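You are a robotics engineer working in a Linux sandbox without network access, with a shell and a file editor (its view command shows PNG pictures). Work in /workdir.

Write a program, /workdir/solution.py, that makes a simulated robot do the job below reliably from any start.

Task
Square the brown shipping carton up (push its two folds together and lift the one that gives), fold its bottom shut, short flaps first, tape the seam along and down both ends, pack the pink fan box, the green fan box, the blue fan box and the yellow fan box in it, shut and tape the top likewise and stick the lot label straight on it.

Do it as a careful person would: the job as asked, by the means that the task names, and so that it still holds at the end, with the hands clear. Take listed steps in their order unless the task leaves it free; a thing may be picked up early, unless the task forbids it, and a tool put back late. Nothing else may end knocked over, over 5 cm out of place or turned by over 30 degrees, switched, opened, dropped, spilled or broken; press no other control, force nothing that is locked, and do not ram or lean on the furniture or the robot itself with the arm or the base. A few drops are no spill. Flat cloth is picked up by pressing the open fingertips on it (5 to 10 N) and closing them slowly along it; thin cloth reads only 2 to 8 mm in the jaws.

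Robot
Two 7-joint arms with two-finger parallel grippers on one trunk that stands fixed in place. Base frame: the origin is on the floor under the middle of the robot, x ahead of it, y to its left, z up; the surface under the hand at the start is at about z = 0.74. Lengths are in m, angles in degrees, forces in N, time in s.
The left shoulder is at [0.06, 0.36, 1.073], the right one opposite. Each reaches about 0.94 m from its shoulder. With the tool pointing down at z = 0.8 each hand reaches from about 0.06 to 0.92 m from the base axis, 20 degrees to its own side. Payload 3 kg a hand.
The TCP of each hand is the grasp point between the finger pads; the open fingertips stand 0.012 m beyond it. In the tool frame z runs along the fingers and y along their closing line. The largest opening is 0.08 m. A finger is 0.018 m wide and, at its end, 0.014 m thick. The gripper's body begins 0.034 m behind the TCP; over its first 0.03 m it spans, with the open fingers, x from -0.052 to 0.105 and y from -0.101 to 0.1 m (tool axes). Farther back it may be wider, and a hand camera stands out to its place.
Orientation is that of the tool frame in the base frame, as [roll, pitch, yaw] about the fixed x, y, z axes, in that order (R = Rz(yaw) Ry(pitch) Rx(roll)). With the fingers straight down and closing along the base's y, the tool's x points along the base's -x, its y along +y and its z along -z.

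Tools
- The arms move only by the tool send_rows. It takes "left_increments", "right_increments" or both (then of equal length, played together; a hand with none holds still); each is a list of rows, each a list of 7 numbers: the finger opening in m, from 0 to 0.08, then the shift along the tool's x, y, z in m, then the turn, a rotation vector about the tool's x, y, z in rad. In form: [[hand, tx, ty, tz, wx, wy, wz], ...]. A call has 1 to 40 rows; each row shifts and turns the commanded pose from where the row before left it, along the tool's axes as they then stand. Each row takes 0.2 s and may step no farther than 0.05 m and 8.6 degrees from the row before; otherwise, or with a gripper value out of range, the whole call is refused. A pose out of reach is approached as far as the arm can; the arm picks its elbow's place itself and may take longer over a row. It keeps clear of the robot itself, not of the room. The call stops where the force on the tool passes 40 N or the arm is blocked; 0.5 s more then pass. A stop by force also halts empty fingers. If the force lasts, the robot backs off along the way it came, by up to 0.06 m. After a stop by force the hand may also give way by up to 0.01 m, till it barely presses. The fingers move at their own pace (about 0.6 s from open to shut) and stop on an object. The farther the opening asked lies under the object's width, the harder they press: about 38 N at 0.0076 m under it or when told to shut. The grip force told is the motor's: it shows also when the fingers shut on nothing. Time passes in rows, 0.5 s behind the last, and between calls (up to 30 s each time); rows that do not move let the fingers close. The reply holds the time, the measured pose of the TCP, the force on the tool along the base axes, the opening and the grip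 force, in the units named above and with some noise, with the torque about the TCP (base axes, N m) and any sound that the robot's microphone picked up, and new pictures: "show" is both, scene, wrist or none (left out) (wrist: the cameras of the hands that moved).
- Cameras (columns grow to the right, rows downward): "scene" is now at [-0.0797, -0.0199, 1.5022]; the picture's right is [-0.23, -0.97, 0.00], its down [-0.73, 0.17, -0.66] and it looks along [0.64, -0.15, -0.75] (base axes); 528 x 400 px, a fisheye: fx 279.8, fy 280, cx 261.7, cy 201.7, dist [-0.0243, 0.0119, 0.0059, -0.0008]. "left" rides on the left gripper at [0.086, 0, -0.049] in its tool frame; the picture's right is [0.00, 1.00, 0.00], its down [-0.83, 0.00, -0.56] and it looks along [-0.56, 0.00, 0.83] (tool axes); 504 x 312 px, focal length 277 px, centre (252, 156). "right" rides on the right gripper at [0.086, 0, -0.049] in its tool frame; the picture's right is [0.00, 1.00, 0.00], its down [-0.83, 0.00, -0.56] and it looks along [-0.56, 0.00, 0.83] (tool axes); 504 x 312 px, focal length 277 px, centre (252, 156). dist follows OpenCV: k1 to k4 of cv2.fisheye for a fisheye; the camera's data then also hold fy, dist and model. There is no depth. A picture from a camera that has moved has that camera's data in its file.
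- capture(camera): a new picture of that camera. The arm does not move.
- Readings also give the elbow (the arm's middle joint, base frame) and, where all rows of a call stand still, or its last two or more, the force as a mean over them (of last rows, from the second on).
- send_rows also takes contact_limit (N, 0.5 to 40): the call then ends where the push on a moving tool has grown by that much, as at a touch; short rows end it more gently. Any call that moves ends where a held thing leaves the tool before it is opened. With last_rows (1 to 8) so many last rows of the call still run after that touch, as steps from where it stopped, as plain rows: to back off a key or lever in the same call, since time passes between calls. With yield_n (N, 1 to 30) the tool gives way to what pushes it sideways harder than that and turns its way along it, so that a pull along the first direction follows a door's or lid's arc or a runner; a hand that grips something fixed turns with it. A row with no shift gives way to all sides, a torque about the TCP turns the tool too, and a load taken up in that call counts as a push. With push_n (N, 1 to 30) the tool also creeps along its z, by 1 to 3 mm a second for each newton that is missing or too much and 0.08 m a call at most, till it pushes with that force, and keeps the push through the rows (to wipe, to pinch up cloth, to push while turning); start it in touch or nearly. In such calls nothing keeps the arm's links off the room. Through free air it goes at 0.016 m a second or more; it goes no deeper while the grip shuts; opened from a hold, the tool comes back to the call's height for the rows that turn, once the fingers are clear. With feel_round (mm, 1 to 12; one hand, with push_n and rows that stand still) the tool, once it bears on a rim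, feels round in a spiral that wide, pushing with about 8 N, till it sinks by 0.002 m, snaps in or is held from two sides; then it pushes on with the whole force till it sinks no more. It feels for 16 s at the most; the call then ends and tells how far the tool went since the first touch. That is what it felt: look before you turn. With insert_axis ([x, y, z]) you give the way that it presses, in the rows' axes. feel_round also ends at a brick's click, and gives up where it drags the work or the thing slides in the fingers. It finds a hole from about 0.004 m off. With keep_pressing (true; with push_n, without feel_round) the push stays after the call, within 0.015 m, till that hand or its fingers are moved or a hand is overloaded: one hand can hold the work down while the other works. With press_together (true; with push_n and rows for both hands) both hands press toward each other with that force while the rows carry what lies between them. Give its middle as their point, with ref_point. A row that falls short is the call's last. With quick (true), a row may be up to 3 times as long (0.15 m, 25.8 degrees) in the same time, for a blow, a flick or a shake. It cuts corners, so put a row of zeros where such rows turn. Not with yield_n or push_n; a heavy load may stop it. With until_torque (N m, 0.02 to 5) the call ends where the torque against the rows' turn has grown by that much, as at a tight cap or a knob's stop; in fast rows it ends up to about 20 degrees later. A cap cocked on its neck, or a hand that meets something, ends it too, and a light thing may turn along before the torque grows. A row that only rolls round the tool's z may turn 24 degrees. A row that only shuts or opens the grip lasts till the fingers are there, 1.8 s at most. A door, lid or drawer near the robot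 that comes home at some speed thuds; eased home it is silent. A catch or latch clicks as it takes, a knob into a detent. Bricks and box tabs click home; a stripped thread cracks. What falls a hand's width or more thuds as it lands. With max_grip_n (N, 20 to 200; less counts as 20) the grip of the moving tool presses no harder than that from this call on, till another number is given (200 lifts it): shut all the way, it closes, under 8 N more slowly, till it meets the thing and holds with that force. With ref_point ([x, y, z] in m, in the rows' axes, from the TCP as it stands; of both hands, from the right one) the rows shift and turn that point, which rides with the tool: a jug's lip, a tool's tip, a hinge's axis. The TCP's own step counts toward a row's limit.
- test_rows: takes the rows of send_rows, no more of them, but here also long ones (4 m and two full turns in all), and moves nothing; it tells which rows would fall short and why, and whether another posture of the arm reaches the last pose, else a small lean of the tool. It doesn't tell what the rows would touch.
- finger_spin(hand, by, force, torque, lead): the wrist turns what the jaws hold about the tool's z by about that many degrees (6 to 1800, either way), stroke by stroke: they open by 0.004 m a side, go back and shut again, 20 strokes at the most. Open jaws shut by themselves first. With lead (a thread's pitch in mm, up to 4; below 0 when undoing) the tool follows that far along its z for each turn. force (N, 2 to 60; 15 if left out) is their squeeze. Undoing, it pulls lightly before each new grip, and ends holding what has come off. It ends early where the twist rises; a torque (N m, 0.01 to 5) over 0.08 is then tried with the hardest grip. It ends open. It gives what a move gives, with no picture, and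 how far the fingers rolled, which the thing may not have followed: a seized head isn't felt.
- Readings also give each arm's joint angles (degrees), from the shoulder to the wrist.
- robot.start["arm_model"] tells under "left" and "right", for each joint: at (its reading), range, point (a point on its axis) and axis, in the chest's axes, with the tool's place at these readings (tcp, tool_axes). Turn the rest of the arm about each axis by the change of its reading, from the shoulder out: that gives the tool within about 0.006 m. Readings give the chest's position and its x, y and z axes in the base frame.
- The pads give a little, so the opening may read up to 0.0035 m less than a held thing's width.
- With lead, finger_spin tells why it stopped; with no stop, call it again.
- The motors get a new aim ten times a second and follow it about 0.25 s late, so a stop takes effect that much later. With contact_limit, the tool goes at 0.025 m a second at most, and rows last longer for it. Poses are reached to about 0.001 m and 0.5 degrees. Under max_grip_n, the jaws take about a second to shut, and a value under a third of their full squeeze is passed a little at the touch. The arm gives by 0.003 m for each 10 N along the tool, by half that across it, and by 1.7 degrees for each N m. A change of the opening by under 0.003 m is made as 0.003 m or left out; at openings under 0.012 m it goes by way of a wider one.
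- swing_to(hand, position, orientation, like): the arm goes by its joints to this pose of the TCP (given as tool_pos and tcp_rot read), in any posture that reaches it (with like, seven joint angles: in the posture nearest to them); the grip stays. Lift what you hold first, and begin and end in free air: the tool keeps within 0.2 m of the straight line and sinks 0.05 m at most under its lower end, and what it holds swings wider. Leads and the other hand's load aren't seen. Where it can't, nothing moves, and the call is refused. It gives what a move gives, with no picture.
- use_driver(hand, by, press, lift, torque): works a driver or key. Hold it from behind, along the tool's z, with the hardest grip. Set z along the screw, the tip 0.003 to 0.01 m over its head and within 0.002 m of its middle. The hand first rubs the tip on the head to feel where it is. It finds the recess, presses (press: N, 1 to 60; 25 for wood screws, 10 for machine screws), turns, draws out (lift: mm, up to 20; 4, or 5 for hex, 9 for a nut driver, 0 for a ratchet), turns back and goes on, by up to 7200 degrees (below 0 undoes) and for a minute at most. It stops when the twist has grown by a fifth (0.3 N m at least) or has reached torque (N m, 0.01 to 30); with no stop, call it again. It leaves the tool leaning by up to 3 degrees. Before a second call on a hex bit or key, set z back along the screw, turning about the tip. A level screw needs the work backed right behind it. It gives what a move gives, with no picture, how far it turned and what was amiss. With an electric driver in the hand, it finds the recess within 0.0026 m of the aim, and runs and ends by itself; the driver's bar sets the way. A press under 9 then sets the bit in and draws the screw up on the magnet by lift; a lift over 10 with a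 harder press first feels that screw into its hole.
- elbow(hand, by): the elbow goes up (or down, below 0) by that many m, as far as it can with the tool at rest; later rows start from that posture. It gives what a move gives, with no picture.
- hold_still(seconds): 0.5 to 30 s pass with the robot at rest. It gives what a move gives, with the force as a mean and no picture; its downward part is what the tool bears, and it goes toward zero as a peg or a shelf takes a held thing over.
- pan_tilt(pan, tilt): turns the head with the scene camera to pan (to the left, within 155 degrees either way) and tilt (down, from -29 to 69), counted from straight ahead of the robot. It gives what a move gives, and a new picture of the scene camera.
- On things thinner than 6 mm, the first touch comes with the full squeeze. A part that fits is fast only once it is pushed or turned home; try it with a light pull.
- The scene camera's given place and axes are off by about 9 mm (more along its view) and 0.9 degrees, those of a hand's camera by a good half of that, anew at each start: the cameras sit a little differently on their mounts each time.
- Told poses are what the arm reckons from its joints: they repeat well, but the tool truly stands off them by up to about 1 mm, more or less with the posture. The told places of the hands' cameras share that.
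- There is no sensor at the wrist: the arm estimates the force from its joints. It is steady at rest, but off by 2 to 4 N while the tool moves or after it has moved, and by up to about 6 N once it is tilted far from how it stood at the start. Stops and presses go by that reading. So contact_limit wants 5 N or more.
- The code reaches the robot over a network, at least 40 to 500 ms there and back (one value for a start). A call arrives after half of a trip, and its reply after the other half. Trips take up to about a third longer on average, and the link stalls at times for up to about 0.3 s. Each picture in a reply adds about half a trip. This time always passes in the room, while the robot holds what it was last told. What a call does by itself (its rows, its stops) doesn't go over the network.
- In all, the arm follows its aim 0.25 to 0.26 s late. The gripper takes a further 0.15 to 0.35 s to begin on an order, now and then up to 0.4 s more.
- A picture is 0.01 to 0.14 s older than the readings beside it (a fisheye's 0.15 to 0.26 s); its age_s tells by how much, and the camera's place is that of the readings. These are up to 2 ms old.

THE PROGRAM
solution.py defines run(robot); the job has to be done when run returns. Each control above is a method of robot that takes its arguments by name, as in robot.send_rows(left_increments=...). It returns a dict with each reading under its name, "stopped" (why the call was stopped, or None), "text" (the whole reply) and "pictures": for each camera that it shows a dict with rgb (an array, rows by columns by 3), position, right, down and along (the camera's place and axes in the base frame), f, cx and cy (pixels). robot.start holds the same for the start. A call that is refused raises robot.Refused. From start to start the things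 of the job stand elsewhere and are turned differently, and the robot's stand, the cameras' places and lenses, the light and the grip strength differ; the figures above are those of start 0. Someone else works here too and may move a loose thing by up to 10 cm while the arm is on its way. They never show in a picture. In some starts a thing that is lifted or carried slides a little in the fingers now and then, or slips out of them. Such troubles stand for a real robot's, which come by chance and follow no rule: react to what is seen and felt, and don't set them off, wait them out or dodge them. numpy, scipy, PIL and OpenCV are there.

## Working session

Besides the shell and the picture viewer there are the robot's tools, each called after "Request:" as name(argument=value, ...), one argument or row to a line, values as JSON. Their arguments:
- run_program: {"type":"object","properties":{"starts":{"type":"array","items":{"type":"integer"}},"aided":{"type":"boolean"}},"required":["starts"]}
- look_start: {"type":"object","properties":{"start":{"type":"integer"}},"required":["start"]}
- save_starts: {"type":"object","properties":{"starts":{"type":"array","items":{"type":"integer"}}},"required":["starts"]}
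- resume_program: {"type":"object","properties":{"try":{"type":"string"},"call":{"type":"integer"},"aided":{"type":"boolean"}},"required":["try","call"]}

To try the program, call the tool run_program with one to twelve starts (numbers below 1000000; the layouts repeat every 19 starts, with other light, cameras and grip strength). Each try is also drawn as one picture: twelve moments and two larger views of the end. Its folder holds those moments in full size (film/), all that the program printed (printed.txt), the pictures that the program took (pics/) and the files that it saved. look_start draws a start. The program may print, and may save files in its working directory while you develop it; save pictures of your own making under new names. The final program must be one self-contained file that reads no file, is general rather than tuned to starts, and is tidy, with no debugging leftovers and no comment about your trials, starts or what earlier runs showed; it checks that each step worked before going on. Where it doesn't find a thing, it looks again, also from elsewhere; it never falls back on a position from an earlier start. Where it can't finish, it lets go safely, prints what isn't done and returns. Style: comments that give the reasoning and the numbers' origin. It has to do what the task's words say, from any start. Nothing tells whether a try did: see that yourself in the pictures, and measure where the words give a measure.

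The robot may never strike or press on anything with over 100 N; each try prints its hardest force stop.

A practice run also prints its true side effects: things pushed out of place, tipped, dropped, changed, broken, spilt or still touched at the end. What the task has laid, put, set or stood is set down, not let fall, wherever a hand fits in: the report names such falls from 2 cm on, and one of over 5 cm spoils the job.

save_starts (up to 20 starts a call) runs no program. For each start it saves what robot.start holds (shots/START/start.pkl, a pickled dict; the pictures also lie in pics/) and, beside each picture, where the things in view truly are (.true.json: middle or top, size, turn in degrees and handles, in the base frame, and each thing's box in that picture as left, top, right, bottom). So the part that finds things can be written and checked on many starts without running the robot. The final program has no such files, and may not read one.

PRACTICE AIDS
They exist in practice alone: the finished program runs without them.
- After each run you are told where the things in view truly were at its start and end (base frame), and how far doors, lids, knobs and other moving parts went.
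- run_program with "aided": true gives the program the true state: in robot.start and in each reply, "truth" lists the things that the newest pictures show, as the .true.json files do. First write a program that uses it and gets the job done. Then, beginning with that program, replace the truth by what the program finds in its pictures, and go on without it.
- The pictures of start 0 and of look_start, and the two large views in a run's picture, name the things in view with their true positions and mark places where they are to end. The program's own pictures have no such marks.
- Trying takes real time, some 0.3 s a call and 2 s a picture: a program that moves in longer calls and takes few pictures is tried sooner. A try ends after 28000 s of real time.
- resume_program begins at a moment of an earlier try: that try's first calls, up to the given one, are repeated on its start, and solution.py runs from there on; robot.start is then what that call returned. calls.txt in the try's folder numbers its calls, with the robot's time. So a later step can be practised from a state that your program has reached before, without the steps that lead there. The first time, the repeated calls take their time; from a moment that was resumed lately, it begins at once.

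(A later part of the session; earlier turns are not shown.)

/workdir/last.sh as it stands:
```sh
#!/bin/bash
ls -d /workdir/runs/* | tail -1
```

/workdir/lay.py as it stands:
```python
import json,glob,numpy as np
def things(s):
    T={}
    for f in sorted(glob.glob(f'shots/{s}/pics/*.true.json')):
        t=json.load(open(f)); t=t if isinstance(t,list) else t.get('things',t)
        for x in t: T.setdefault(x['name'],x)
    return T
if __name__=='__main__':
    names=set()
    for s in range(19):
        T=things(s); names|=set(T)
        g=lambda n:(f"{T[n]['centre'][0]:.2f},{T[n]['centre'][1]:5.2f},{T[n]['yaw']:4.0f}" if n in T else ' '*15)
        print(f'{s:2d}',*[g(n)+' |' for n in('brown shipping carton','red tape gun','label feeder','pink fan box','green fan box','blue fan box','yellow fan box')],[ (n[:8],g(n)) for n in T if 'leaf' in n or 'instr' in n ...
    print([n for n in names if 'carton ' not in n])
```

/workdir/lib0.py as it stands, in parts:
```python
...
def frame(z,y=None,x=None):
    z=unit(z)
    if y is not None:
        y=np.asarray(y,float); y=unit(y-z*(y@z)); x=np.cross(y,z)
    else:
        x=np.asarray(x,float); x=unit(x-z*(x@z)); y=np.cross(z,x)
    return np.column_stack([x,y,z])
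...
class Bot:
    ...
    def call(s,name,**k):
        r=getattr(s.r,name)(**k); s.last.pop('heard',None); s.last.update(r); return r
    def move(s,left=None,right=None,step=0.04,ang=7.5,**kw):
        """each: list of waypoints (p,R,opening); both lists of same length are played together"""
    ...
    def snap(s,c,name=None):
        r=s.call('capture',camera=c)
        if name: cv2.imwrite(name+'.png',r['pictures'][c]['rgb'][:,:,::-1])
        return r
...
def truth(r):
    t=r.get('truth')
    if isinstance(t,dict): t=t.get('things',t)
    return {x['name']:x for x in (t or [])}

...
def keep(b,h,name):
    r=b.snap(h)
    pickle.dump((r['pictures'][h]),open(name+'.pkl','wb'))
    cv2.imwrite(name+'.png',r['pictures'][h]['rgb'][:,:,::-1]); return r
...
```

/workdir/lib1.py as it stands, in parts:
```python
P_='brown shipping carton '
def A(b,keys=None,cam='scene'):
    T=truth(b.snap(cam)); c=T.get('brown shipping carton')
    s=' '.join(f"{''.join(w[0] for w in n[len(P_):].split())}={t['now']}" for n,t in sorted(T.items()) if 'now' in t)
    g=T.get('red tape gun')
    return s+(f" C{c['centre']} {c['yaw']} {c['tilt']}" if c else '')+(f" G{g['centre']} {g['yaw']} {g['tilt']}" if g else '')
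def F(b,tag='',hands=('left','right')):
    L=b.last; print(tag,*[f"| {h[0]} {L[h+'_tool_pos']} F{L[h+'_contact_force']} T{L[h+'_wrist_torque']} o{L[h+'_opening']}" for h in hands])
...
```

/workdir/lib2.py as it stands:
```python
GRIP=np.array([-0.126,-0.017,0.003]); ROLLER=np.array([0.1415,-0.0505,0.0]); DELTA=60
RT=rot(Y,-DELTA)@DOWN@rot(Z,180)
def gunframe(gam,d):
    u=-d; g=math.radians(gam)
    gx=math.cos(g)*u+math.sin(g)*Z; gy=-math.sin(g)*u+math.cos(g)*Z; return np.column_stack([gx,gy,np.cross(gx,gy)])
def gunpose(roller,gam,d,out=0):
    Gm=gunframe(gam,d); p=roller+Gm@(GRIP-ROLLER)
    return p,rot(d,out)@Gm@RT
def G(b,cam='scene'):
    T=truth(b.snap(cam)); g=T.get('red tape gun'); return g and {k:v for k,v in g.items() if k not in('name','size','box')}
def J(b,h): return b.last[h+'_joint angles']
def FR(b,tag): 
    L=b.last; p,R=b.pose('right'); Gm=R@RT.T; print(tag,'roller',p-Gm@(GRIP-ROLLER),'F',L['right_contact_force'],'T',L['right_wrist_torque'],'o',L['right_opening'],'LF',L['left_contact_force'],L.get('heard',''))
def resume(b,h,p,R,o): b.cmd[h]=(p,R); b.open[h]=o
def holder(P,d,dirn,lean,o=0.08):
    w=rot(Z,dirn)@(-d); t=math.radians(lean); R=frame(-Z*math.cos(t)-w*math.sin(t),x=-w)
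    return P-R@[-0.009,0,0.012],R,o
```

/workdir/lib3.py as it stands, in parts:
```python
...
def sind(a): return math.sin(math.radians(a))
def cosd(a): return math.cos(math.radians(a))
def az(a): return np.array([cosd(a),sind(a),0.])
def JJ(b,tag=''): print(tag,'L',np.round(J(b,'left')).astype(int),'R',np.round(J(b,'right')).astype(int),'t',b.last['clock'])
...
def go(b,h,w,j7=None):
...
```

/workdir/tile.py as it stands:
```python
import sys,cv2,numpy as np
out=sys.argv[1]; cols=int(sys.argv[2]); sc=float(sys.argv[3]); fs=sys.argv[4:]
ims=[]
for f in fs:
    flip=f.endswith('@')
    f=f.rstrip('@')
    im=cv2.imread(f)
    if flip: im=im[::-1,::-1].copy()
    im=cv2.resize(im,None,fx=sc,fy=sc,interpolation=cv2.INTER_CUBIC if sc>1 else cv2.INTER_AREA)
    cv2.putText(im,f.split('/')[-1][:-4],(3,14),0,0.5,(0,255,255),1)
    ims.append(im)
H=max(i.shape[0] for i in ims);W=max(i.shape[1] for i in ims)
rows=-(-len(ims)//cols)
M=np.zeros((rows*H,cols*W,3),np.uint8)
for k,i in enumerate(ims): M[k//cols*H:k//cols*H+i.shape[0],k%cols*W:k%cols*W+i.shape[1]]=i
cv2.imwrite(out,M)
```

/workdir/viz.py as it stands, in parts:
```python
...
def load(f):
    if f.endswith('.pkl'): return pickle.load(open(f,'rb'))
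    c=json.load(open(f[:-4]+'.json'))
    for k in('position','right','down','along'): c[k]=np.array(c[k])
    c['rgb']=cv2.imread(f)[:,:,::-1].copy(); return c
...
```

View /workdir/v/a.png

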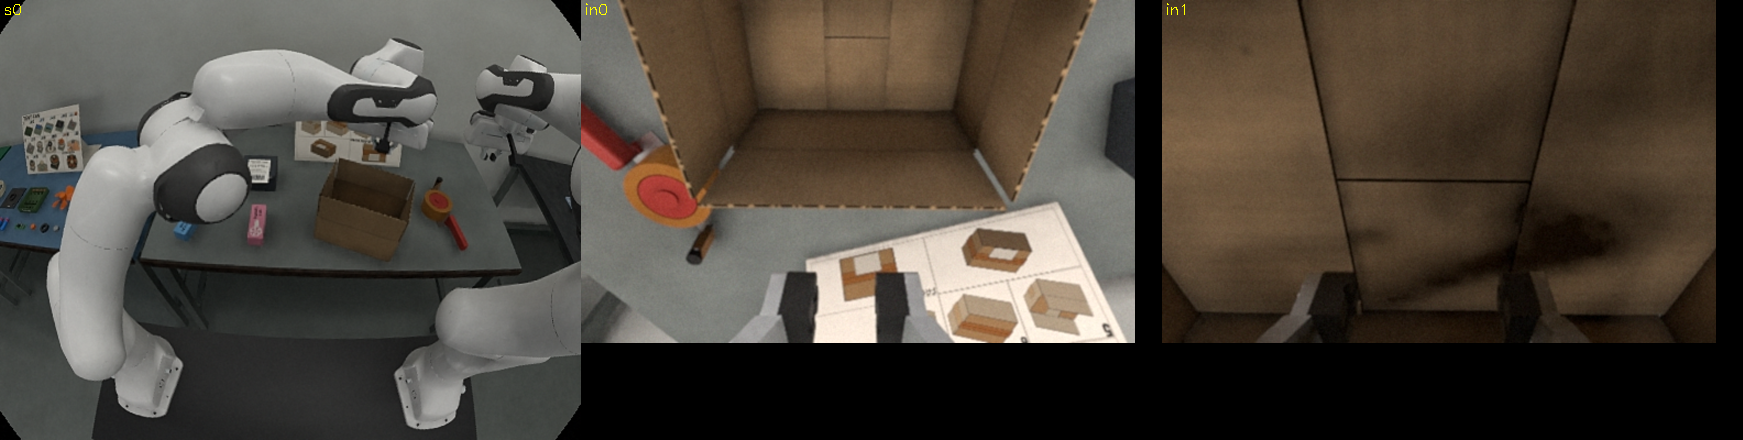

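View /workdir/start0/pics/000_scene.png

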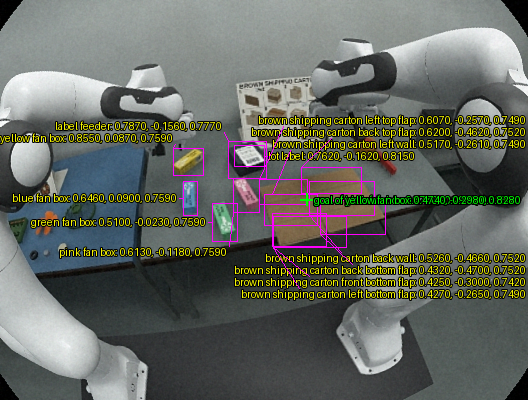

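```bash
cd /workdir && python lay.py && ls shots/4 shots/4/pics && cat shots/4/pics/*scene.true.json | head -c 6000
```

```text
 0                 |                 | 0.79,-0.16, -75 | 0.61,-0.12,-167 | 0.51,-0.02,   9 | 0.65, 0.09, 178 | 0.85, 0.09, -49 | []
 1 0.46,-0.14, -88 |                 | 0.70,-0.04, -76 | 0.40, 0.06, 102 | 0.54, 0.06,  -1 | 0.53, 0.20,  21 | 0.72, 0.13,-143 | [('leaflet', '0.89,-0.25, -88')]
 2                 |                 | 0.80, 0.01, -65 | 0.57,-0.05, 172 | 0.56, 0.04, -10 | 0.63, 0.21, -40 | 0.84, 0.19, -49 | [('leaflet', '0.99,-0.40, -90')]
 3                 |                 | 0.71, 0.08, -84 | 0.44, 0.09,   3 | 0.60, 0.10, -99 | 0.51, 0.21, 102 | 0.65, 0.31, 150 | [('leaflet', '0.89,-0.30, -87')]
 4 0.55,-0.09, -90 |                 | 0.72, 0.13, -90 | 0.51, 0.12,   0 | 0.64, 0.31,  76 | 0.51, 0.33, 163 | 0.74, 0.33,-110 | []
 5 0.68,-0.14,-107 |                 | 0.84, 0.10, -79 | 0.56, 0.05, -16 | 0.67, 0.16,   3 | 0.65, 0.30,  -6 | 0.81, 0.33,-134 | []
 6 0.67,-0.17, -61 |                 | 0.82, 0.07,-115 | 0.65, 0.04,  21 | 0.61, 0.17, 146 | 0.62, 0.34, 123 | 0.86, 0.21,  -4 | []
 7 0.56,-0.31, -83 |                 | 0.77,-0.09, -64 | 0.53,-0.12,   0 | 0.54, 0.02,-157 | 0.56, 0.17,-159 | 0.77, 0.08, -47 | []
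 8 0.64,-0.30, -75 | 0.69,-0.68,  -3 |                 | 0.65,-0.11,-179 | 0.51,-0.04, -13 | 0.62, 0.09,-164 | 0.82, 0.07,-160 | []
 9 0.59,-0.14, -90 |                 | 0.77, 0.08, -90 | 0.56, 0.07,   0 | 0.56, 0.14,   2 | 0.56, 0.29,-121 | 0.69, 0.22,  57 | []
10 0.60,-0.27,-100 |                 | 0.80,-0.08,-107 | 0.53,-0.03,   8 | 0.66, 0.00, -80 | 0.56, 0.18, 121 | 0.75, 0.17,-128 | []
11 0.56,-0.14, -72 | 0.60,-0.50,  24 |                 | 0.53, 0.04,  14 | 0.53, 0.17,-177 | 0.54, 0.27,-157 | 0.69, 0.32, -75 | []
12                 |                 | 0.73,-0.06,-118 | 0.44, 0.10, 125 | 0.47,-0.03, -13 | 0.60, 0.22,  -1 | 0.76, 0.13,-173 | []
13 0.59,-0.17, -85 |                 |                 | 0.48, 0.05,   6 | 0.47, 0.14,  -6 | 0.52, 0.29,-111 | 0.70, 0.21,  10 | [('leaflet', '0.90,-0.37, -98')]
14                 |                 | 0.77, 0.08, -90 | 0.59, 0.06, 149 | 0.80, 0.27, -15 | 0.48, 0.26, -62 | 0.62, 0.31, 162 | [('leaflet', '0.99,-0.25, -90')]
15 0.59,-0.25, -81 |                 |                 | 0.69,-0.04,-171 | 0.69, 0.05,   1 | 0.60, 0.21, 145 | 0.84, 0.18, 107 | []
16                 | 0.50,-0.54,   9 | 0.64, 0.04, -78 | 0.43, 0.01, -11 | 0.47, 0.10,   6 | 0.57, 0.19,-166 | 0.81, 0.13, -78 | []
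17 0.63,-0.23, -88 |                 | 0.79,-0.02,-116 | 0.52,-0.00,  30 | 0.58, 0.14,  -2 | 0.63, 0.25, 162 | 0.83, 0.14, -14 | []
18 0.63,-0.18, -60 | 0.69,-0.55,  19 |                 | 0.57, 0.04, -25 | 0.57, 0.19, 179 | 0.60, 0.33, 153 | 0.81, 0.27, -42 | []
['label feeder', 'green fan box', 'red tape gun', 'lot label', 'brown shipping carton', 'pink fan box', 'leaflet', 'yellow fan box', 'blue fan box']
shots/4:
pics
start.pkl

shots/4/pics:
000_left.json
000_left.png
000_left.true.json
000_right.json
000_right.png
000_right.true.json
000_scene.json
000_scene.png
000_scene.true.json
{"time_s": 0.0, "things": [{"name": "brown shipping carton", "centre": [0.545, -0.085, 0.742], "size": [0.24, 0.101, 0.004], "yaw": -90.0, "tilt": 0, "foot_top_z": [0.74, 0.743]}, {"name": "pink fan box", "centre": [0.51, 0.115, 0.759], "size": [0.13, 0.045, 0.038], "yaw": 0.0, "tilt": 0, "foot_top_z": [0.74, 0.778], "box": [225, 186, 243, 224]}, {"name": "brown shipping carton inside", "top": [0.5, -0.085, 0.828], "size": [0.228, 0.158], "yaw": -90.0}, {"name": "green fan box", "centre": [0.643, 0.307, 0.759], "size": [0.13, 0.045, 0.038], "yaw": 76.0, "tilt": 0, "foot_top_z": [0.74, 0.778], "box": [169, 163, 206, 187]}, {"name": "blue fan box", "centre": [0.512, 0.334, 0.759], "size": [0.13, 0.045, 0.038], "yaw": 163.0, "tilt": 0, "foot_top_z": [0.74, 0.778], "box": [158, 184, 189, 220]}, {"name": "yellow fan box", "centre": [0.744, 0.33, 0.759], "size": [0.13, 0.045, 0.038], "yaw": -110.0, "tilt": 0, "foot_top_z": [0.74, 0.778], "box": [171, 145, 205, 168]}, {"name": "lot label", "centre": [0.695, 0.13, 0.815], "size": [0.076, 0.114, 0.0], "yaw": -90.0, "tilt": 0, "foot_top_z": [0.814, 0.816], "box": [223, 145, 246, 167]}, {"name": "brown shipping carton left wall", "centre": [0.545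, -0.05, 0.749], "moves": "turns", "axis": [-1.0, 0.0, 0.0], "pivot": [0.545, -0.135, 0.75], "now": 2.0, "shut_open": [90.0, 0.0], "box": [258, 190, 307, 211]}, {"name": "brown shipping carton left bottom flap", "centre": [0.455, -0.05, 0.749], "handles": [[0.42, -0.077, 0.75]], "moves": "turns", "axis": [0.0, -1.0, 0.03], "pivot": [0.498, -0.05, 0.749], "now": 0.0, "shut_open": [90.0, 0.0], "box": [258, 210, 309, 233]}, {"name": "brown shipping carton front bottom flap", "centre": [0.451, -0.085, 0.742], "handles": [[0.416, -0.046, 0.742]], "moves": "turns", "axis": [0.0, 1.0, 0.0], "pivot": [0.494, -0.085, 0.742], "now": 0.0, "shut_open": [90.0, 0.0], "box": [258, 213, 329, 237]}, {"name": "brown shipping carton left top flap", "centre": [0.635, -0.05, 0.749], "handles": [[0.67, -0.05, 0.749]], "moves": "turns", "axis": [0.0, 1.0, -0.03], "pivot": [0.592, -0.05, 0.749], "now": 0.0, "shut_open": [90.0, 0.0], "box": [260, 173, 305, 190]}, {"name": "brown shipping carton back wall", "centre": [0.545, -0.255, 0.752], "moves": "turns", "axis": [-1.0, 0.0, 0.0], "pivot": [0.545, -0.375, 0.75], "now": 178.0, "shut_open": [90.0, 0.0], "box": [306, 190, 373, 215]}, {"name": "brown shipping carton front top flap", "centre": [0.639, -0.085, 0.742], "handles": [[0.674, -0.085, 0.742]], "moves": "turns", "axis": [0.0, -1.0, 0.0], "pivot": [0.596, -0.085, 0.742], "now": 0.0, "shut_open": [90.0, 0.0]}, {"name": "brown shipping carton back bottom flap", "centre": [0.451, -0.255, 0.752], "handles": [[0.417, -0.294, 0.752]], "moves": "turns", "axis": [0.0, -1.0, 0.0], "pivot": [0.494, -0.255, 0.752], "now": 0.0, "shut_open": [90.0, 0.0], "box": [308, 212, 378, 237]}, {"name": "brown shipping carton back top flap", "centre": [0.639, -0.255, 0.752], "handles": [[0.674, -0.255, 0.752]], "moves":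 "turns", "axis": [0.0, 1.0, 0.0], "pivot": [0.596, -0.255, 0.752], "now": 0.0, "shut_open": [90.0, 0.0], "box": [306, 173, 368, 193]}, {"name": "label feeder", "centre": [0.721, 0.13, 0.777], "size": [0.12, 0.118, 0.075], "yaw": -90.0, "tilt": 0, "foot_top_z": [0.74, 0.815], "box": [218, 141, 253, 174]}]}
```

```bash
cd /workdir && cat > lib4.py <<'EOF'
def box_pick(b,c,yaw,off=0.018,z=0.771):
    us=[az(yaw),-az(yaw)]; u=min(us,key=lambda u:u@az(-20))
    R=frame(-Z,x=u); g=np.array([c[0],c[1],z])-u*off
    go(b,'left',(g+Z*0.12,R)); b.move(left=(g+Z*0.04,R,0.066)); b.move(left=(g,R,0.066),step=0.012)
    f0=b.call('hold_still',seconds=0.6)['left_mean force']
    b.move(left=[(g,R,0.0)],max_grip_n=20); b.move(left=[(g,R,0.0)]*3); F(b,'grip',['left'])
    b.move(left=(g+Z*0.06,R),step=0.015); print(f0,b.call('hold_still',seconds=0.6)['left_mean force']); F(b,'up',['left'])
    b.move(left=(g*[1,1,0]+Z*1.0,R))
def in_pose(C,a,de,th,z,o=None,df=0.027):
    e=az(a); f=np.cross(e,Z); R=frame(-Z*cosd(th)+e*sind(th),x=-f)
    return np.array([*C[:2],z])+e*de+f*df,R,o
def boxes(b,C,a,cam='left'):
    T=truth(b.snap(cam)); e=az(a); f=np.cross(e,Z)
    print({n[:2]:(round((np.array(t['centre'])-C)@e,3),round((np.array(t['centre'])-C)@f,3),t['centre'][2],round((t['yaw']-a)%180-90),t['tilt']) for n,t in T.items() if 'fan' in n and np.linalg.norm((np.array(t['centre'])-C)[:2])<0.15},T.get(P_[:-1],{}).get('centre'),T.get(P_[:-1],{}).get('yaw'))
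EOF
cat > e17.py <<'EOF'
def run(robot):
    b=Bot(robot)
    C=np.array([0.5217,-0.2057,0]); a=71
    P=lambda *k:in_pose(C,a,*k)
    B=[((0.51,0.115),0),((0.643,0.307),76),((0.512,0.334),163),((0.744,0.33),-110)]
    for i,(c,yaw) in enumerate(B):
        box_pick(b,c,yaw)
        de,th,z=[(0.050,33,0.788),(-0.028,-14,0.783),(0.015,0,0.794),(0,0,0.816)][i]
        d0=[0.034,-0.016,0.003,0][i]
        go(b,'left',P(d0,th,1.02)); keep(b,'left',f'h{i}')
        b.move(left=P(d0,th,0.86),step=0.01); F(b,'in',['left'])
        b.move(left=[P(de,th,z+0.04),P(de,th,z)],step=0.006); F(b,'low',['left']); JJ(b)
        if i==2:
            b.move(left=[P(-0.015,0,z),P(0.005,0,z),P(0.005,0,0.777)],step=0.005); F(b,'low',['left']); de,z=0.005,0.777
        b.move(left=[P(de,th,z,0.062)]*4); 
        b.move(left=[(P(de,th,z)[0]-P(de,th,z)[1][:,2]*0.03,None),P(d0,th,0.87)],step=0.008); F(b,'out',['left'])
        b.move(left=P(d0,th,1.02),step=0.03); boxes(b,C,a); keep(b,'left',f'o{i}')
    print(A(b))
EOF
cat lib0.py lib1.py lib2.py lib3.py lib4.py e17.py > solution.py
```

```text
(no output)
```

Request:
resume_program(
  try="042_start4",
  call=144,
  aided=true,
)

```text
start 4: the program crashed; ended at 388 s after 10 calls; force stops 0; side effects: pk fan pink is still touched; picture: runs/043_start4/film.png
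truly, at the start (base frame, m): brown shipping carton middle [0.545, -0.085, 0.742], turned -90.0 degrees; pink fan box middle [0.51, 0.115, 0.759], turned 0.0 degrees; brown shipping carton inside top [0.5, -0.085, 0.828], turned -90.0 degrees; green fan box middle [0.643, 0.307, 0.759], turned 76.0 degrees; blue fan box middle [0.512, 0.334, 0.759], turned 163.0 degrees; yellow fan box middle [0.744, 0.33, 0.759], turned -110.0 degrees; lot label middle [0.695, 0.13, 0.815], turned -90.0 degrees; brown shipping carton left wall middle [0.545, -0.05, 0.749], turned to 2.0 degrees (shut 90.0, open 0.0); brown shipping carton left bottom flap middle [0.455, -0.05, 0.749], turned to 0.0 degrees (shut 90.0, open 0.0); brown shipping carton front bottom flap middle [0.451, -0.085, 0.742], turned to 0.0 degrees (shut 90.0, open 0.0); brown shipping carton left top flap middle [0.635, -0.05, 0.749], turned to 0.0 degrees (shut 90.0, open 0.0); brown shipping carton back wall middle [0.545, -0.255, 0.752], turned to 178.0 degrees (shut 90.0, open 0.0); brown shipping carton front top flap middle [0.639, -0.085, 0.742], turned to 0.0 degrees (shut 90.0, open 0.0); brown shipping carton back bottom flap middle [0.451, -0.255, 0.752], turned to 0.0 degrees (shut 90.0, open 0.0); brown shipping carton back top flap middle [0.639, -0.255, 0.752], turned to 0.0 degrees (shut 90.0, open 0.0); label feeder middle [0.721, 0.13, 0.777], turned -90.0 degrees
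truly, at the end (base frame, m): brown shipping carton middle [0.604, -0.234, 0.792], turned -109.0 degrees; pink fan box middle [0.51, 0.115, 0.988], turned 0.0 degrees; green fan box middle [0.643, 0.307, 0.759], turned 76.0 degrees; blue fan box middle [0.512, 0.334, 0.759], turned 163.0 degrees; yellow fan box middle [0.744, 0.33, 0.759], turned -110.0 degrees; lot label middle [0.695, 0.13, 0.815], turned -90.0 degrees; brown shipping carton left top flap middle [0.563, -0.089, 0.882], turned to 0.0 degrees (shut 90.0, open 0.0); brown shipping carton right top flap middle [0.482, -0.319, 0.882], turned to -0.0 degrees (shut 90.0, open 0.0); brown shipping carton left wall middle [0.563, -0.089, 0.792], turned to 90.7 degrees (shut 90.0, open 0.0); label feeder middle [0.721, 0.13, 0.777], turned -90.0 degrees; brown shipping carton back top flap middle [0.442, -0.174, 0.886], turned to 1.2 degrees (shut 90.0, open 0.0); red tape gun middle [0.585, -0.515, 0.769], turned 10.0 degrees; brown shipping carton left bottom flap middle [0.548, -0.129, 0.746], turned to 90.0 degrees (shut 90.0, open 0.0); brown shipping carton front top flap middle [0.603, -0.234, 0.886], turned to 0.8 degrees (shut 90.0, open 0.0); brown shipping carton right wall middle [0.482, -0.319, 0.792], turned to 90.7 degrees (shut 90.0, open 0.0); brown shipping carton back wall middle [0.441, -0.174, 0.792], turned to 89.3 degrees (shut 90.0, open 0.0)
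truly, parts that move: brown shipping carton left wall turns from 90 (shut) to 0 (open) degrees: 2 at the start, 2 to 90.8 on the way, 90.7 at the end; brown shipping carton left bottom flap turns from 90 (shut) to 0 (open) degrees: 0 at the start, 0 to 90 on the way, 90 at the end; brown shipping carton front bottom flap turns from 90 (shut) to 0 (open) degrees: 0 at the start, 0 to 90.3 on the way, 90.3 at the end; brown shipping carton left top flap turns from 90 (shut) to 0 (open) degrees: 0 at the start, 0 to 0 on the way, 0 at the end; brown shipping carton back wall turns from 90 (shut) to 0 (open) degrees: 178 at the start, 89.2 to 178 on the way, 89.3 at the end; brown shipping carton front top flap turns from 90 (shut) to 0 (open) degrees: 0 at the start, 0 to 0.8 on the way, 0.8 at the end; brown shipping carton back bottom flap turns from 90 (shut) to 0 (open) degrees: 0 at the start, 0 to 0 on the way, 0 at the end; brown shipping carton back top flap turns from 90 (shut) to 0 (open) degrees: 0 at the start, 0 to 1.2 on the way, 1.2 at the end
go left [ 28  15   0 110   0  60  28] [ 48  14 -20 132   8  36  22] err [ 0.3 -0.3  0.2] [-0.1 -0.1  0.2] 
grip | l [0.528, 0.1153, 0.7709] F[-0.8, 1.4, 0.5] T[-0.23, 0.1, -0.14] o0.0442
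[-0.39, 1.15, 0.03] [-1.13, 1.78, -3.39]
up | l [0.5275, 0.1156, 0.8308] F[-1.1, 1.7, -3.4] T[-0.03, -0.26, -0.08] o0.0442
Traceback (most recent call last):
  File "solution.py", line 344, in run
    go(b,'left',P(d0,th,1.02)); keep(b,'left',f'h{i}')
    ~~^^^^^^^^^^^^^^^^^^^^^^^^
  File "solution.py", line 220, in go
    b.swing(h,p,R,like=like); p1,R1=b.pose(h)
    ~~~~~~~^^^^^^^^^^^^^^^^^
  File "solution.py", line 64, in swing
    r=s.call('swing_to',hand=h,position=[float(v) for v in p],orientation=[float(v) for v in Rot.from_matrix(R).as_euler('xyz',degrees=True)],**k)
  File "solution.py", line 29, in call
    r=getattr(s.r,name)(**k); s.last.pop('heard',None); s.last.update(r); return r
Refused: it found no way there; nothing moved
```

```bash
cd /workdir && cat > e17.py <<'EOF'
def run(robot):
    b=Bot(robot)
    C=np.array([0.5217,-0.2057,0]); a=71
    P=lambda de,th,*k:in_pose(C,a,-de,-th,*k)
    B=[((0.51,0.115),0),((0.643,0.307),76),((0.512,0.334),163),((0.744,0.33),-110)]
    for i,(c,yaw) in enumerate(B):
        box_pick(b,c,yaw)
        de,th,z=[(0.050,33,0.788),(-0.028,-14,0.783),(0.015,0,0.794),(0,0,0.816)][i]
        d0=[0.034,-0.016,0.003,0][i]
        go(b,'left',P(d0,th,1.0)); keep(b,'left',f'h{i}')
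        b.move(left=P(d0,th,0.86),step=0.01); F(b,'in',['left'])
        b.move(left=[P(de,th,z+0.04),P(de,th,z)],step=0.006); F(b,'low',['left']); JJ(b)
        if i==2:
            b.move(left=[P(-0.015,0,z),P(0.005,0,z),P(0.005,0,0.777)],step=0.005); F(b,'low',['left']); de,z=0.005,0.777
        b.move(left=[P(de,th,z,0.062)]*4); 
        b.move(left=[(P(de,th,z)[0]-P(de,th,z)[1][:,2]*0.03,None),P(d0,th,0.87)],step=0.008); F(b,'out',['left'])
        b.move(left=P(d0,th,1.0),step=0.03); boxes(b,C,a); keep(b,'left',f'o{i}')
    print(A(b))
EOF
cat lib0.py lib1.py lib2.py lib3.py lib4.py e17.py > solution.py
```

```text
(no output)
```

Request:
resume_program(
  try="042_start4",
  call=144,
  aided=true,
)

```text
start 4: the program crashed; ended at 398 s after 13 calls; force stops 0; side effects: pk carton is still touched; pk fan pink is still touched; picture: runs/044_start4/film.png
truly, at the start (base frame, m): brown shipping carton middle [0.545, -0.085, 0.742], turned -90.0 degrees; pink fan box middle [0.51, 0.115, 0.759], turned 0.0 degrees; brown shipping carton inside top [0.5, -0.085, 0.828], turned -90.0 degrees; green fan box middle [0.643, 0.307, 0.759], turned 76.0 degrees; blue fan box middle [0.512, 0.334, 0.759], turned 163.0 degrees; yellow fan box middle [0.744, 0.33, 0.759], turned -110.0 degrees; lot label middle [0.695, 0.13, 0.815], turned -90.0 degrees; brown shipping carton left wall middle [0.545, -0.05, 0.749], turned to 2.0 degrees (shut 90.0, open 0.0); brown shipping carton left bottom flap middle [0.455, -0.05, 0.749], turned to 0.0 degrees (shut 90.0, open 0.0); brown shipping carton front bottom flap middle [0.451, -0.085, 0.742], turned to 0.0 degrees (shut 90.0, open 0.0); brown shipping carton left top flap middle [0.635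, -0.05, 0.749], turned to 0.0 degrees (shut 90.0, open 0.0); brown shipping carton back wall middle [0.545, -0.255, 0.752], turned to 178.0 degrees (shut 90.0, open 0.0); brown shipping carton front top flap middle [0.639, -0.085, 0.742], turned to 0.0 degrees (shut 90.0, open 0.0); brown shipping carton back bottom flap middle [0.451, -0.255, 0.752], turned to 0.0 degrees (shut 90.0, open 0.0); brown shipping carton back top flap middle [0.639, -0.255, 0.752], turned to 0.0 degrees (shut 90.0, open 0.0); label feeder middle [0.721, 0.13, 0.777], turned -90.0 degrees
truly, at the end (base frame, m): brown shipping carton middle [0.604, -0.234, 0.792], turned -109.0 degrees; pink fan box middle [0.518, -0.264, 0.801], turned -19.0 degrees; brown shipping carton inside top [0.522, -0.205, 0.748], turned -109.0 degrees; blue fan box middle [0.512, 0.334, 0.759], turned 163.0 degrees; lot label middle [0.695, 0.13, 0.815], turned -90.0 degrees; brown shipping carton right bottom flap middle [0.497, -0.278, 0.746], turned to 90.0 degrees (shut 90.0, open 0.0); brown shipping carton right wall middle [0.482, -0.319, 0.792], turned to 90.7 degrees (shut 90.0, open 0.0); brown shipping carton front bottom flap middle [0.563, -0.22, 0.742], turned to 90.3 degrees (shut 90.0, open 0.0); brown shipping carton front top flap middle [0.605, -0.234, 0.886], turned to -0.9 degrees (shut 90.0, open 0.0); brown shipping carton right top flap middle [0.482, -0.319, 0.882], turned to -0.0 degrees (shut 90.0, open 0.0); brown shipping carton back bottom flap middle [0.482, -0.188, 0.742], turned to 90.3 degrees (shut 90.0, open 0.0); brown shipping carton back wall middle [0.441, -0.174, 0.792], turned to 89.3 degrees (shut 90.0, open 0.0); brown shipping carton left bottom flap middle [0.548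, -0.13, 0.746], turned to 90.0 degrees (shut 90.0, open 0.0); brown shipping carton back top flap middle [0.442, -0.174, 0.886], turned to 0.7 degrees (shut 90.0, open 0.0); brown shipping carton left top flap middle [0.563, -0.089, 0.882], turned to 0.0 degrees (shut 90.0, open 0.0); red tape gun middle [0.585, -0.515, 0.769], turned 10.0 degrees
truly, parts that move: brown shipping carton left wall turns from 90 (shut) to 0 (open) degrees: 2 at the start, 2 to 90.7 on the way, 90.7 at the end; brown shipping carton left bottom flap turns from 90 (shut) to 0 (open) degrees: 0 at the start, 0 to 90 on the way, 90 at the end; brown shipping carton front bottom flap turns from 90 (shut) to 0 (open) degrees: 0 at the start, 0 to 90.3 on the way, 90.3 at the end; brown shipping carton left top flap turns from 90 (shut) to 0 (open) degrees: 0 at the start, 0 to 0 on the way, 0 at the end; brown shipping carton back wall turns from 90 (shut) to 0 (open) degrees: 178 at the start, 89.3 to 178 on the way, 89.3 at the end; brown shipping carton front top flap turns from 90 (shut) to 0 (open) degrees: 0 at the start, -0.9 to 0.8 on the way, -0.9 at the end; brown shipping carton back bottom flap turns from 90 (shut) to 0 (open) degrees: 0 at the start, 0 to 90.3 on the way, 90.3 at the end; brown shipping carton back top flap turns from 90 (shut) to 0 (open) degrees: 0 at the start, 0 to 1.2 on the way, 0.7 at the end
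go left [ 28  15   0 110   0  60  28] [ 48  14 -20 132   8  36  22] err [ 0.3 -0.3  0.2] [-0.1 -0.1  0.2] 
grip | l [0.528, 0.1153, 0.7709] F[-0.4, 1.1, 0.4] T[-0.34, 0.08, -0.11] o0.0442
[-0.39, 1.15, 0.03] [-1.13, 1.78, -3.39]
up | l [0.5275, 0.1156, 0.8308] F[-1.1, 1.7, -3.4] T[-0.03, -0.26, -0.08] o0.0442
go left [ 45  15   0 110   0  60  26] [32 39 20 82 22 48 14] err [ 0.3 -0.2  0. ] [ 0.09 -0.03  0.  ] 
in | l [0.5363, -0.2461, 0.8603] F[-2.1, 1.2, -2.4] T[-0.36, -0.19, 0.22] o0.0442
STOP stopped in row 13 (left hand): the arm was blocked (hand on something outside); the commanded pose is now the measured one []
Traceback (most recent call last):
  File "solution.py", line 346, in run
    b.move(left=[P(de,th,z+0.04),P(de,th,z)],step=0.006); F(b,'low',['left']); JJ(b)
    ~~~~~~^^^^^^^^^^^^^^^^^^^^^^^^^^^^^^^^^^^^^^^^^^^^^^
  File "solution.py", line 58, in move
    if not getattr(s,'lax',False): raise RuntimeError('stop')
                                   ^^^^^^^^^^^^^^^^^^^^^^^^^^
RuntimeError: stop
```

```bash
cd /workdir && D=$(./last.sh); ls $D $D/film | head -40; tail -5 $D/calls.txt; python tile.py v/a.png 2 1.4 $D/h0.png $(ls $D/film/*.png | tail -1)
```

```text
/workdir/runs/044_start4:
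calls.txt
film
film.png
h0.pkl
h0.png
pics
printed.txt
solution.py

/workdir/runs/044_start4/film:
00_366s.png
01_366s.png
02_366s.png
03_387s.png
04_387s.png
05_387s.png
06_387s.png
07_387s.png
08_387s.png
09_398s.png
10_398s.png
11_398s.png
153 387.1 s send_rows
154 389.6 s swing_to
155 390.0 s capture
156 394.0 s send_rows
157 397.4 s send_rows
```

View /workdir/v/a.png

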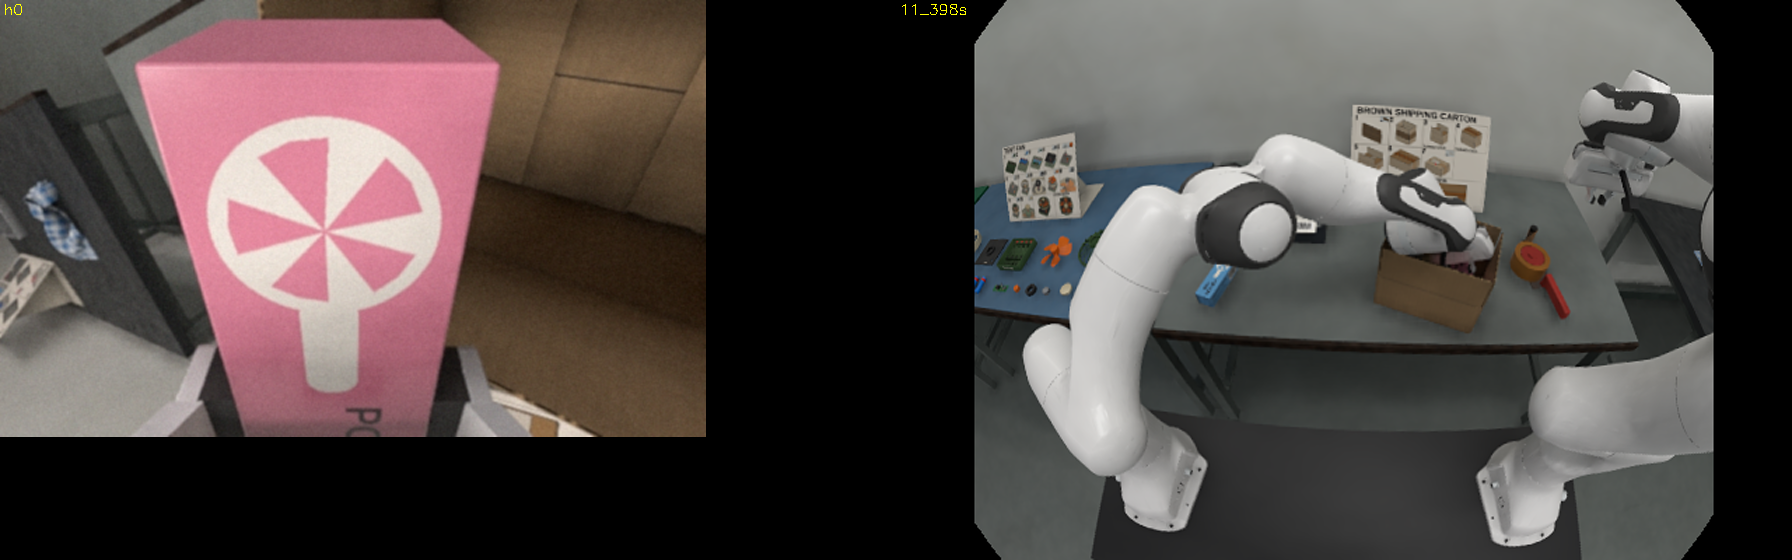

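```bash
cd /workdir && cat kin.py col.py aik.py; python -c "
import pickle,numpy as np
s=pickle.load(open('shots/4/start.pkl','rb')); print(s.keys()); import pprint; pprint.pprint(s['arm_model']['left'],width=200)"
```

```text
import numpy as np, pickle, math
from scipy.spatial.transform import Rotation as Rot
_S=pickle.load(open('/workdir/shots/4/start.pkl','rb')); AM=_S['arm_model']; CH=np.array([0,0,1.073])
def rodr(a,t):
    K=np.array([[0,-a[2],a[1]],[a[2],0,-a[0]],[-a[1],a[0],0]]); return np.eye(3)+math.sin(t)*K+(1-math.cos(t))*K@K
class Arm:
    def __init__(s,h):
        m=AM[h]; s.at=np.radians(m['at']); s.ax=np.array(m['axis']); s.ax/=np.linalg.norm(s.ax,axis=1)[:,None]; s.pt=np.array(m['point'])+CH
        s.lo,s.hi=np.radians(np.array(m['range'])).T; s.tcp=np.array(m['tcp'])+CH; s.R0=Rot.from_matrix(np.array(m['tool_axes']).T).as_matrix()
    def fk(s,q):
        R=np.eye(3); t=np.zeros(3); A=[];P=[]
        for i in range(7):
            a=R@s.ax[i]; p=R@s.pt[i]+t; A.append(a);P.append(p)
            Q=rodr(a,q[i]-s.at[i]); R=Q@R; t=Q@(t-p)+p
        return R@s.tcp+t,R@s.R0,np.array(A),np.array(P)
    def ik(s,p,R,q,it=60,center=0.1):
        q=q.copy(); mid=(s.lo+s.hi)/2; hw=(s.hi-s.lo)/2
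        for k in range(it):
            pp,RR,A,P=s.fk(q)
            e=np.r_[p-pp,0.3*Rot.from_matrix(R@RR.T).as_rotvec()]
            J=np.vstack([np.cross(A,pp-P).T,0.3*A.T])
            Ji=J.T@np.linalg.inv(J@J.T+1e-4*np.eye(6))
            u=(q-mid)/hw; g=-center*u**5*(k<it-15)
            d=Ji@e+(np.eye(7)-Ji@J)@g
            d*=min(1,0.2/max(1e-9,abs(d).max()))
            q=np.clip(q+d,s.lo,s.hi)
            if np.linalg.norm(e)<1e-4 and k>8 and abs(d).max()<2e-3: break
        pp,RR,A,P=s.fk(q)
        return q,np.linalg.norm(p-pp),np.degrees(np.linalg.norm(Rot.from_matrix(R@RR.T).as_rotvec())),P
    def path(s,poses,q=None,verbose=True):
        q=s.at.copy() if q is None else q; worst=0
        for i,(p,R) in enumerate(poses):
            p0,R0,_,_=s.fk(q); rv=Rot.from_matrix(R0.T@R).as_rotvec(); n=max(1,int(max(np.linalg.norm(p-p0)/0.05,np.linalg.norm(rv)/0.2)+0.999))
            for k in range(1,n+1):
                q,ep,ea,P=s.ik(p0+(p-p0)*k/n,R0@Rot.from_rotvec(rv*k/n).as_matrix(),q,it=30)
            worst=max(worst,ep+ea*0.005)
            if verbose: print(i,np.round(p,3),np.round(np.degrees(q)).astype(int),f'err {ep*1000:.0f}mm {ea:.0f}deg elbow',np.round(P[3],2),'wrist',np.round(P[4],2),'' if ep<0.002 else '<<<<')
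        return q,worst
ARM={h:Arm(h) for h in('left','right')}
import numpy as np, math
from aik import SH,d3,a4,d5,a7,TL,L1,L2,B1,B2,nrm,dot
def posts(h,p,R,n=48,maxsw=40,minm=8):
    S=SH[h]; z=R[:,2]; ph=np.arange(n)*2*np.pi/n
    u=np.cos(ph)[:,None]*R[:,0]+np.sin(ph)[:,None]*R[:,1]
    W=p-TL*z+a7*u; v=W-S; D=np.linalg.norm(v,axis=1); e=v/D[:,None]
    ce=(L1**2+L2**2-D**2)/(2*L1*L2); ok=abs(ce)<1; el=np.arccos(np.clip(ce,-1,1)); j4=np.pi-el+B1+B2
    aw=np.arccos(np.clip((L2**2+D**2-L1**2)/(2*L2*D),-1,1)); af=aw+B2
    a6=np.cross(z,u); out=[]
    for s in (1,-1):
        k=a6-e*dot(a6,e)[:,None]; kn=np.linalg.norm(k,axis=1); k=k/np.maximum(kn,1e-9)[:,None]
        c=np.cos(af)*dot(e,a6)/np.sin(af)/np.maximum(kn,1e-9); good=ok&(abs(c)<1); c=np.clip(c,-1,1)
        m=c[:,None]*k+s*np.sqrt(1-c*c)[:,None]*np.cross(e,k)
        f=np.cos(af)[:,None]*e-np.sin(af)[:,None]*m
        E=W-L2*(np.cos(aw)[:,None]*e-np.sin(aw)[:,None]*m)
        as_=np.arccos(np.clip((L1**2+D**2-L2**2)/(2*L1*D),-1,1))+B1
        up=np.cos(as_)[:,None]*e+np.sin(as_)[:,None]*m
        a4x=np.cross(m,e)
        j6=np.degrees(np.arctan2(dot(f,-u),dot(f,z))); j6=np.where(j6<-100,j6+360,j6)
        j5=np.degrees(np.arctan2(dot(np.cross(a4x,a6),f),dot(a4x,a6)))
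        j2=np.degrees(np.arccos(up[:,2]))
        sw=np.degrees(np.arccos(np.clip(dot(m,nrm(np.array([0,0,1.])-e*e[:,2:3])),-1,1)))
        mg=np.minimum.reduce([99-j2,174-np.degrees(j4),np.degrees(j4)-45,164-abs(j5),j6+33,179-j6])
        g=good&(sw<maxsw)&(mg>minm)
        if not g.any(): continue
        N=g.sum(); T=lambda q:np.tile(q,(N,1))
        Wg,fg,ag,Eg,ug=W[g],f[g],a6[g],E[g],up[g]
        pts=[S+ug*0.1,S+ug*0.2,S+ug*0.29,Eg,Wg-fg*0.36,Wg-fg*0.29,Wg-fg*0.22,Wg-fg*0.15+SIDE*ag*0.06,Wg-fg*0.075+SIDE*ag*0.08,Wg+SIDE*ag*0.07,Wg,
             T(p-0.25*z),T(p-0.2*z),T(p-0.15*z),T(p-0.11*z)]+[T(p-0.062*z+R[:,1]*y) for y in(-0.075,-0.035,0,0.035,0.075)]+[T(p+R@[0.086,0,-0.052])]
        out.append((np.stack(pts,1),mg[g],sw[g]))
    if not out: return None
    return tuple(np.concatenate([o[i] for o in out]) for i in range(3))
SIDE=1
RAD=np.array([.065,.065,.065,.085,.06,.06,.055,.04,.04,.05,.055,.05,.05,.048,.045,.032,.032,.032,.032,.032,.024])
def clearance(A,B,extra=None):
    d=np.linalg.norm(A[0][:,None,:,None]-B[0][None,:,None],axis=-1)-RAD[:,None]-RAD[None]
    d=d.min((2,3))
    if extra is not None:
        P,r=extra; d=np.minimum(d,(np.linalg.norm(B[0][:,:,None]-P,axis=-1)-RAD[:,None]-r).min((1,2))[None])
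    return d
import numpy as np, math
SH={'left':np.array([0.06,0.36,1.073]),'right':np.array([0.06,-0.36,1.073])}
d3,a4,d5,a7,TL=0.316,0.0825,0.384,0.088,0.207
L1=math.hypot(d3,a4); L2=math.hypot(d5,a4); B1=math.atan2(a4,d3); B2=math.atan2(a4,d5)
def nrm(v): return v/np.linalg.norm(v,axis=-1,keepdims=True)
def dot(a,b): return (a*b).sum(-1)
def postures(h,p,R,n=72):
    """all arm postures for a tool pose: dict of arrays; angles in the robot's readings up to sign"""
    S=SH[h]; z=R[:,2]; ph=np.arange(n)*2*np.pi/n
    u=np.cos(ph)[:,None]*R[:,0]+np.sin(ph)[:,None]*R[:,1]     # from j7 axis to wrist centre
    W=p-TL*z+a7*u
    W=W                                                       # j5/j6 centre lies in the plane TL behind the TCP
    v=W-S; D=np.linalg.norm(v,axis=1); e=v/D[:,None]
    ce=(L1**2+L2**2-D**2)/(2*L1*L2); ok=abs(ce)<1; el=np.arccos(np.clip(ce,-1,1))
    j4=np.pi-el+B1+B2
    aw=np.arccos(np.clip((L2**2+D**2-L1**2)/(2*L2*D),-1,1)); af=aw+B2   # forearm axis off the shoulder-wrist line
    a6=np.cross(z,u); out=[]
    for s in (1,-1):
        # f=cos(af)e - sin(af) m, m unit normal to e, towards the elbow; f.a6=0
        k=a6-e*dot(a6,e)[:,None]; kn=np.linalg.norm(k,axis=1); k=k/np.maximum(kn,1e-9)[:,None]
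        c=np.cos(af)*dot(e,a6)/np.sin(af)/np.maximum(kn,1e-9); good=ok&(abs(c)<1); c=np.clip(c,-1,1)
        m=c[:,None]*k+s*np.sqrt(1-c*c)[:,None]*np.cross(e,k)
        f=np.cos(af)[:,None]*e-np.sin(af)[:,None]*m
        E=W-L2*(np.cos(aw)[:,None]*e-np.sin(aw)[:,None]*m)
        as_=np.arccos(np.clip((L1**2+D**2-L2**2)/(2*L1*D),-1,1))+B1
        up=np.cos(as_)[:,None]*e+np.sin(as_)[:,None]*m
        a4x=np.cross(m,e)
        j6=np.arctan2(dot(f,-u),dot(f,z))
        j5=np.arctan2(dot(np.cross(a4x,a6),f),dot(a4x,a6))
        j2=np.arccos(up[:,2])
        sw=np.arccos(np.clip(dot(m,nrm(np.array([0,0,1.])-e*e[:,2:3])),-1,1))
        out.append(np.column_stack([np.degrees(np.column_stack([j2,j4,j5,j6,ph,sw])),E,W])[good])
    return np.vstack(out)
def margin(P):
    j6=np.where(P[:,3]<-100,P[:,3]+360,P[:,3])
    return np.minimum.reduce([99-P[:,0],174-P[:,1],P[:,1]-45,164-abs(P[:,2]),j6+33,179-j6])
def best(h,p,R,maxsw=50):
    P=postures(h,p,R)
    if len(P): P=P[P[:,5]<maxsw]
    if not len(P): return -99,None
    m=margin(P); i=m.argmax(); return m[i],P[i]
if __name__=='__main__':
    from kin import *
    np.set_printoptions(precision=2,suppress=True,linewidth=200)
    A=ARM['right']
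    for q in ([20,5,4,130,0,48,28],[-10,23,-7,121,70,107,-57],[-21,-29,32,140,134,-3,58]):
        p,R,_,Pt=A.fk(np.radians(q)); P=postures('right',p,R,720); i=np.linalg.norm(P[:,6:9]-Pt[3],axis=1).argmin(); print(q,P[i],Pt[3],Pt[4])
dict_keys(['stopped', 'text', 'clock', 'left_tool_pos', 'left_tcp_rot', 'left_contact_force', 'left_wrist_torque', 'left_opening', 'left_finger_force', 'left_joint angles', 'left_elbow', 'right_tool_pos', 'right_tcp_rot', 'right_contact_force', 'right_wrist_torque', 'right_opening', 'right_finger_force', 'right_joint angles', 'right_elbow', 'chest position', 'chest axes', 'head pan, tilt', 'pictures', 'arm_model'])
{'at': [3.76, -5.24, 3.03, 136.03, 0.37, 49.23, 6.56],
 'axis': [[0.0, 0.0, -1.0], [0.0656, 0.9978, 0.0], [0.0911, -0.006, -0.9958], [0.118, 0.993, 0.0048], [-0.7521, 0.0862, 0.6534], [0.1138, 0.9935, -0.0001], [0.0004, 0.0, 1.0]],
 'point': [[0.06, 0.36, 0.0], [0.06, 0.36, 0.0], [0.0312, 0.3619, 0.3147], [0.1128, 0.3522, 0.3222], [0.4551, 0.3124, 0.1338], [0.4551, 0.3124, 0.1338], [0.5425, 0.3024, 0.0267]],
 'range': [[-164.0, 164.0], [-99.0, 99.0], [-164.0, 164.0], [6.0, 174.0], [-164.0, 164.0], [-33.0, 179.0], [-209.0, 119.0]],
 'slides': [False, False, False, False, False, False, False],
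 'tcp': [0.5424, 0.3024, -0.0733],
 'tool_axes': [[-1.0, -0.0005, 0.0004], [-0.0005, 1.0, 0.0], [-0.0004, 0.0, -1.0]]}
```

```bash
cd /workdir && cat > e17.py <<'EOF'
def run(robot):
    b=Bot(robot)
    C=np.array([0.5217,-0.2057,0]); a=71
    B=[((0.51,0.115),0),((0.643,0.307),76),((0.512,0.334),163),((0.744,0.33),-110)]
    for i,(c,yaw) in enumerate(B):
        s=(-1,1,-1,1)[i]
        P=lambda de,th,*k:in_pose(C,a,s*de,s*th,*k)
        box_pick(b,c,yaw,off=0.014)
        go(b,'left',P(0.014,13,1.0))
        b.move(left=P(0.014,13,0.84),step=0.012); F(b,'in',['left'])
        b.move(left=[P(0.027,13,0.825),P(0.027,13,0.783)],step=0.006); F(b,'low',['left']); JJ(b)
        b.move(left=[P(0.027,13,0.783,0.058)]*4); 
        b.move(left=[P(0.022,13,0.81),P(0.0,0,0.83)],step=0.008); F(b,'out',['left']); boxes(b,C,a); keep(b,'left',f'p{i}')
        if i<2:
            b.move(left=[P(-0.012,0,0.82,0.0)]*4); b.move(left=P(-0.012,0,0.777,0.0,0.024),step=0.008); F(b,'beside',['left'])
            b.move(left=[P(-0.012+0.028*t,0,0.777,0.08*t,0.024) for t in np.linspace(0,1,11)[1:]]+[P(0.016,0,0.777,0.08,0.024)]*2); F(b,'pushed',['left'])
            b.move(left=P(0.0,0,0.80,0.07),step=0.01); boxes(b,C,a)
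        b.move(left=P(0,0,1.0),step=0.03); keep(b,'left',f'o{i}')
    print(A(b))
EOF
cat lib0.py lib1.py lib2.py lib3.py lib4.py e17.py > solution.py
```

```text
(no output)
```

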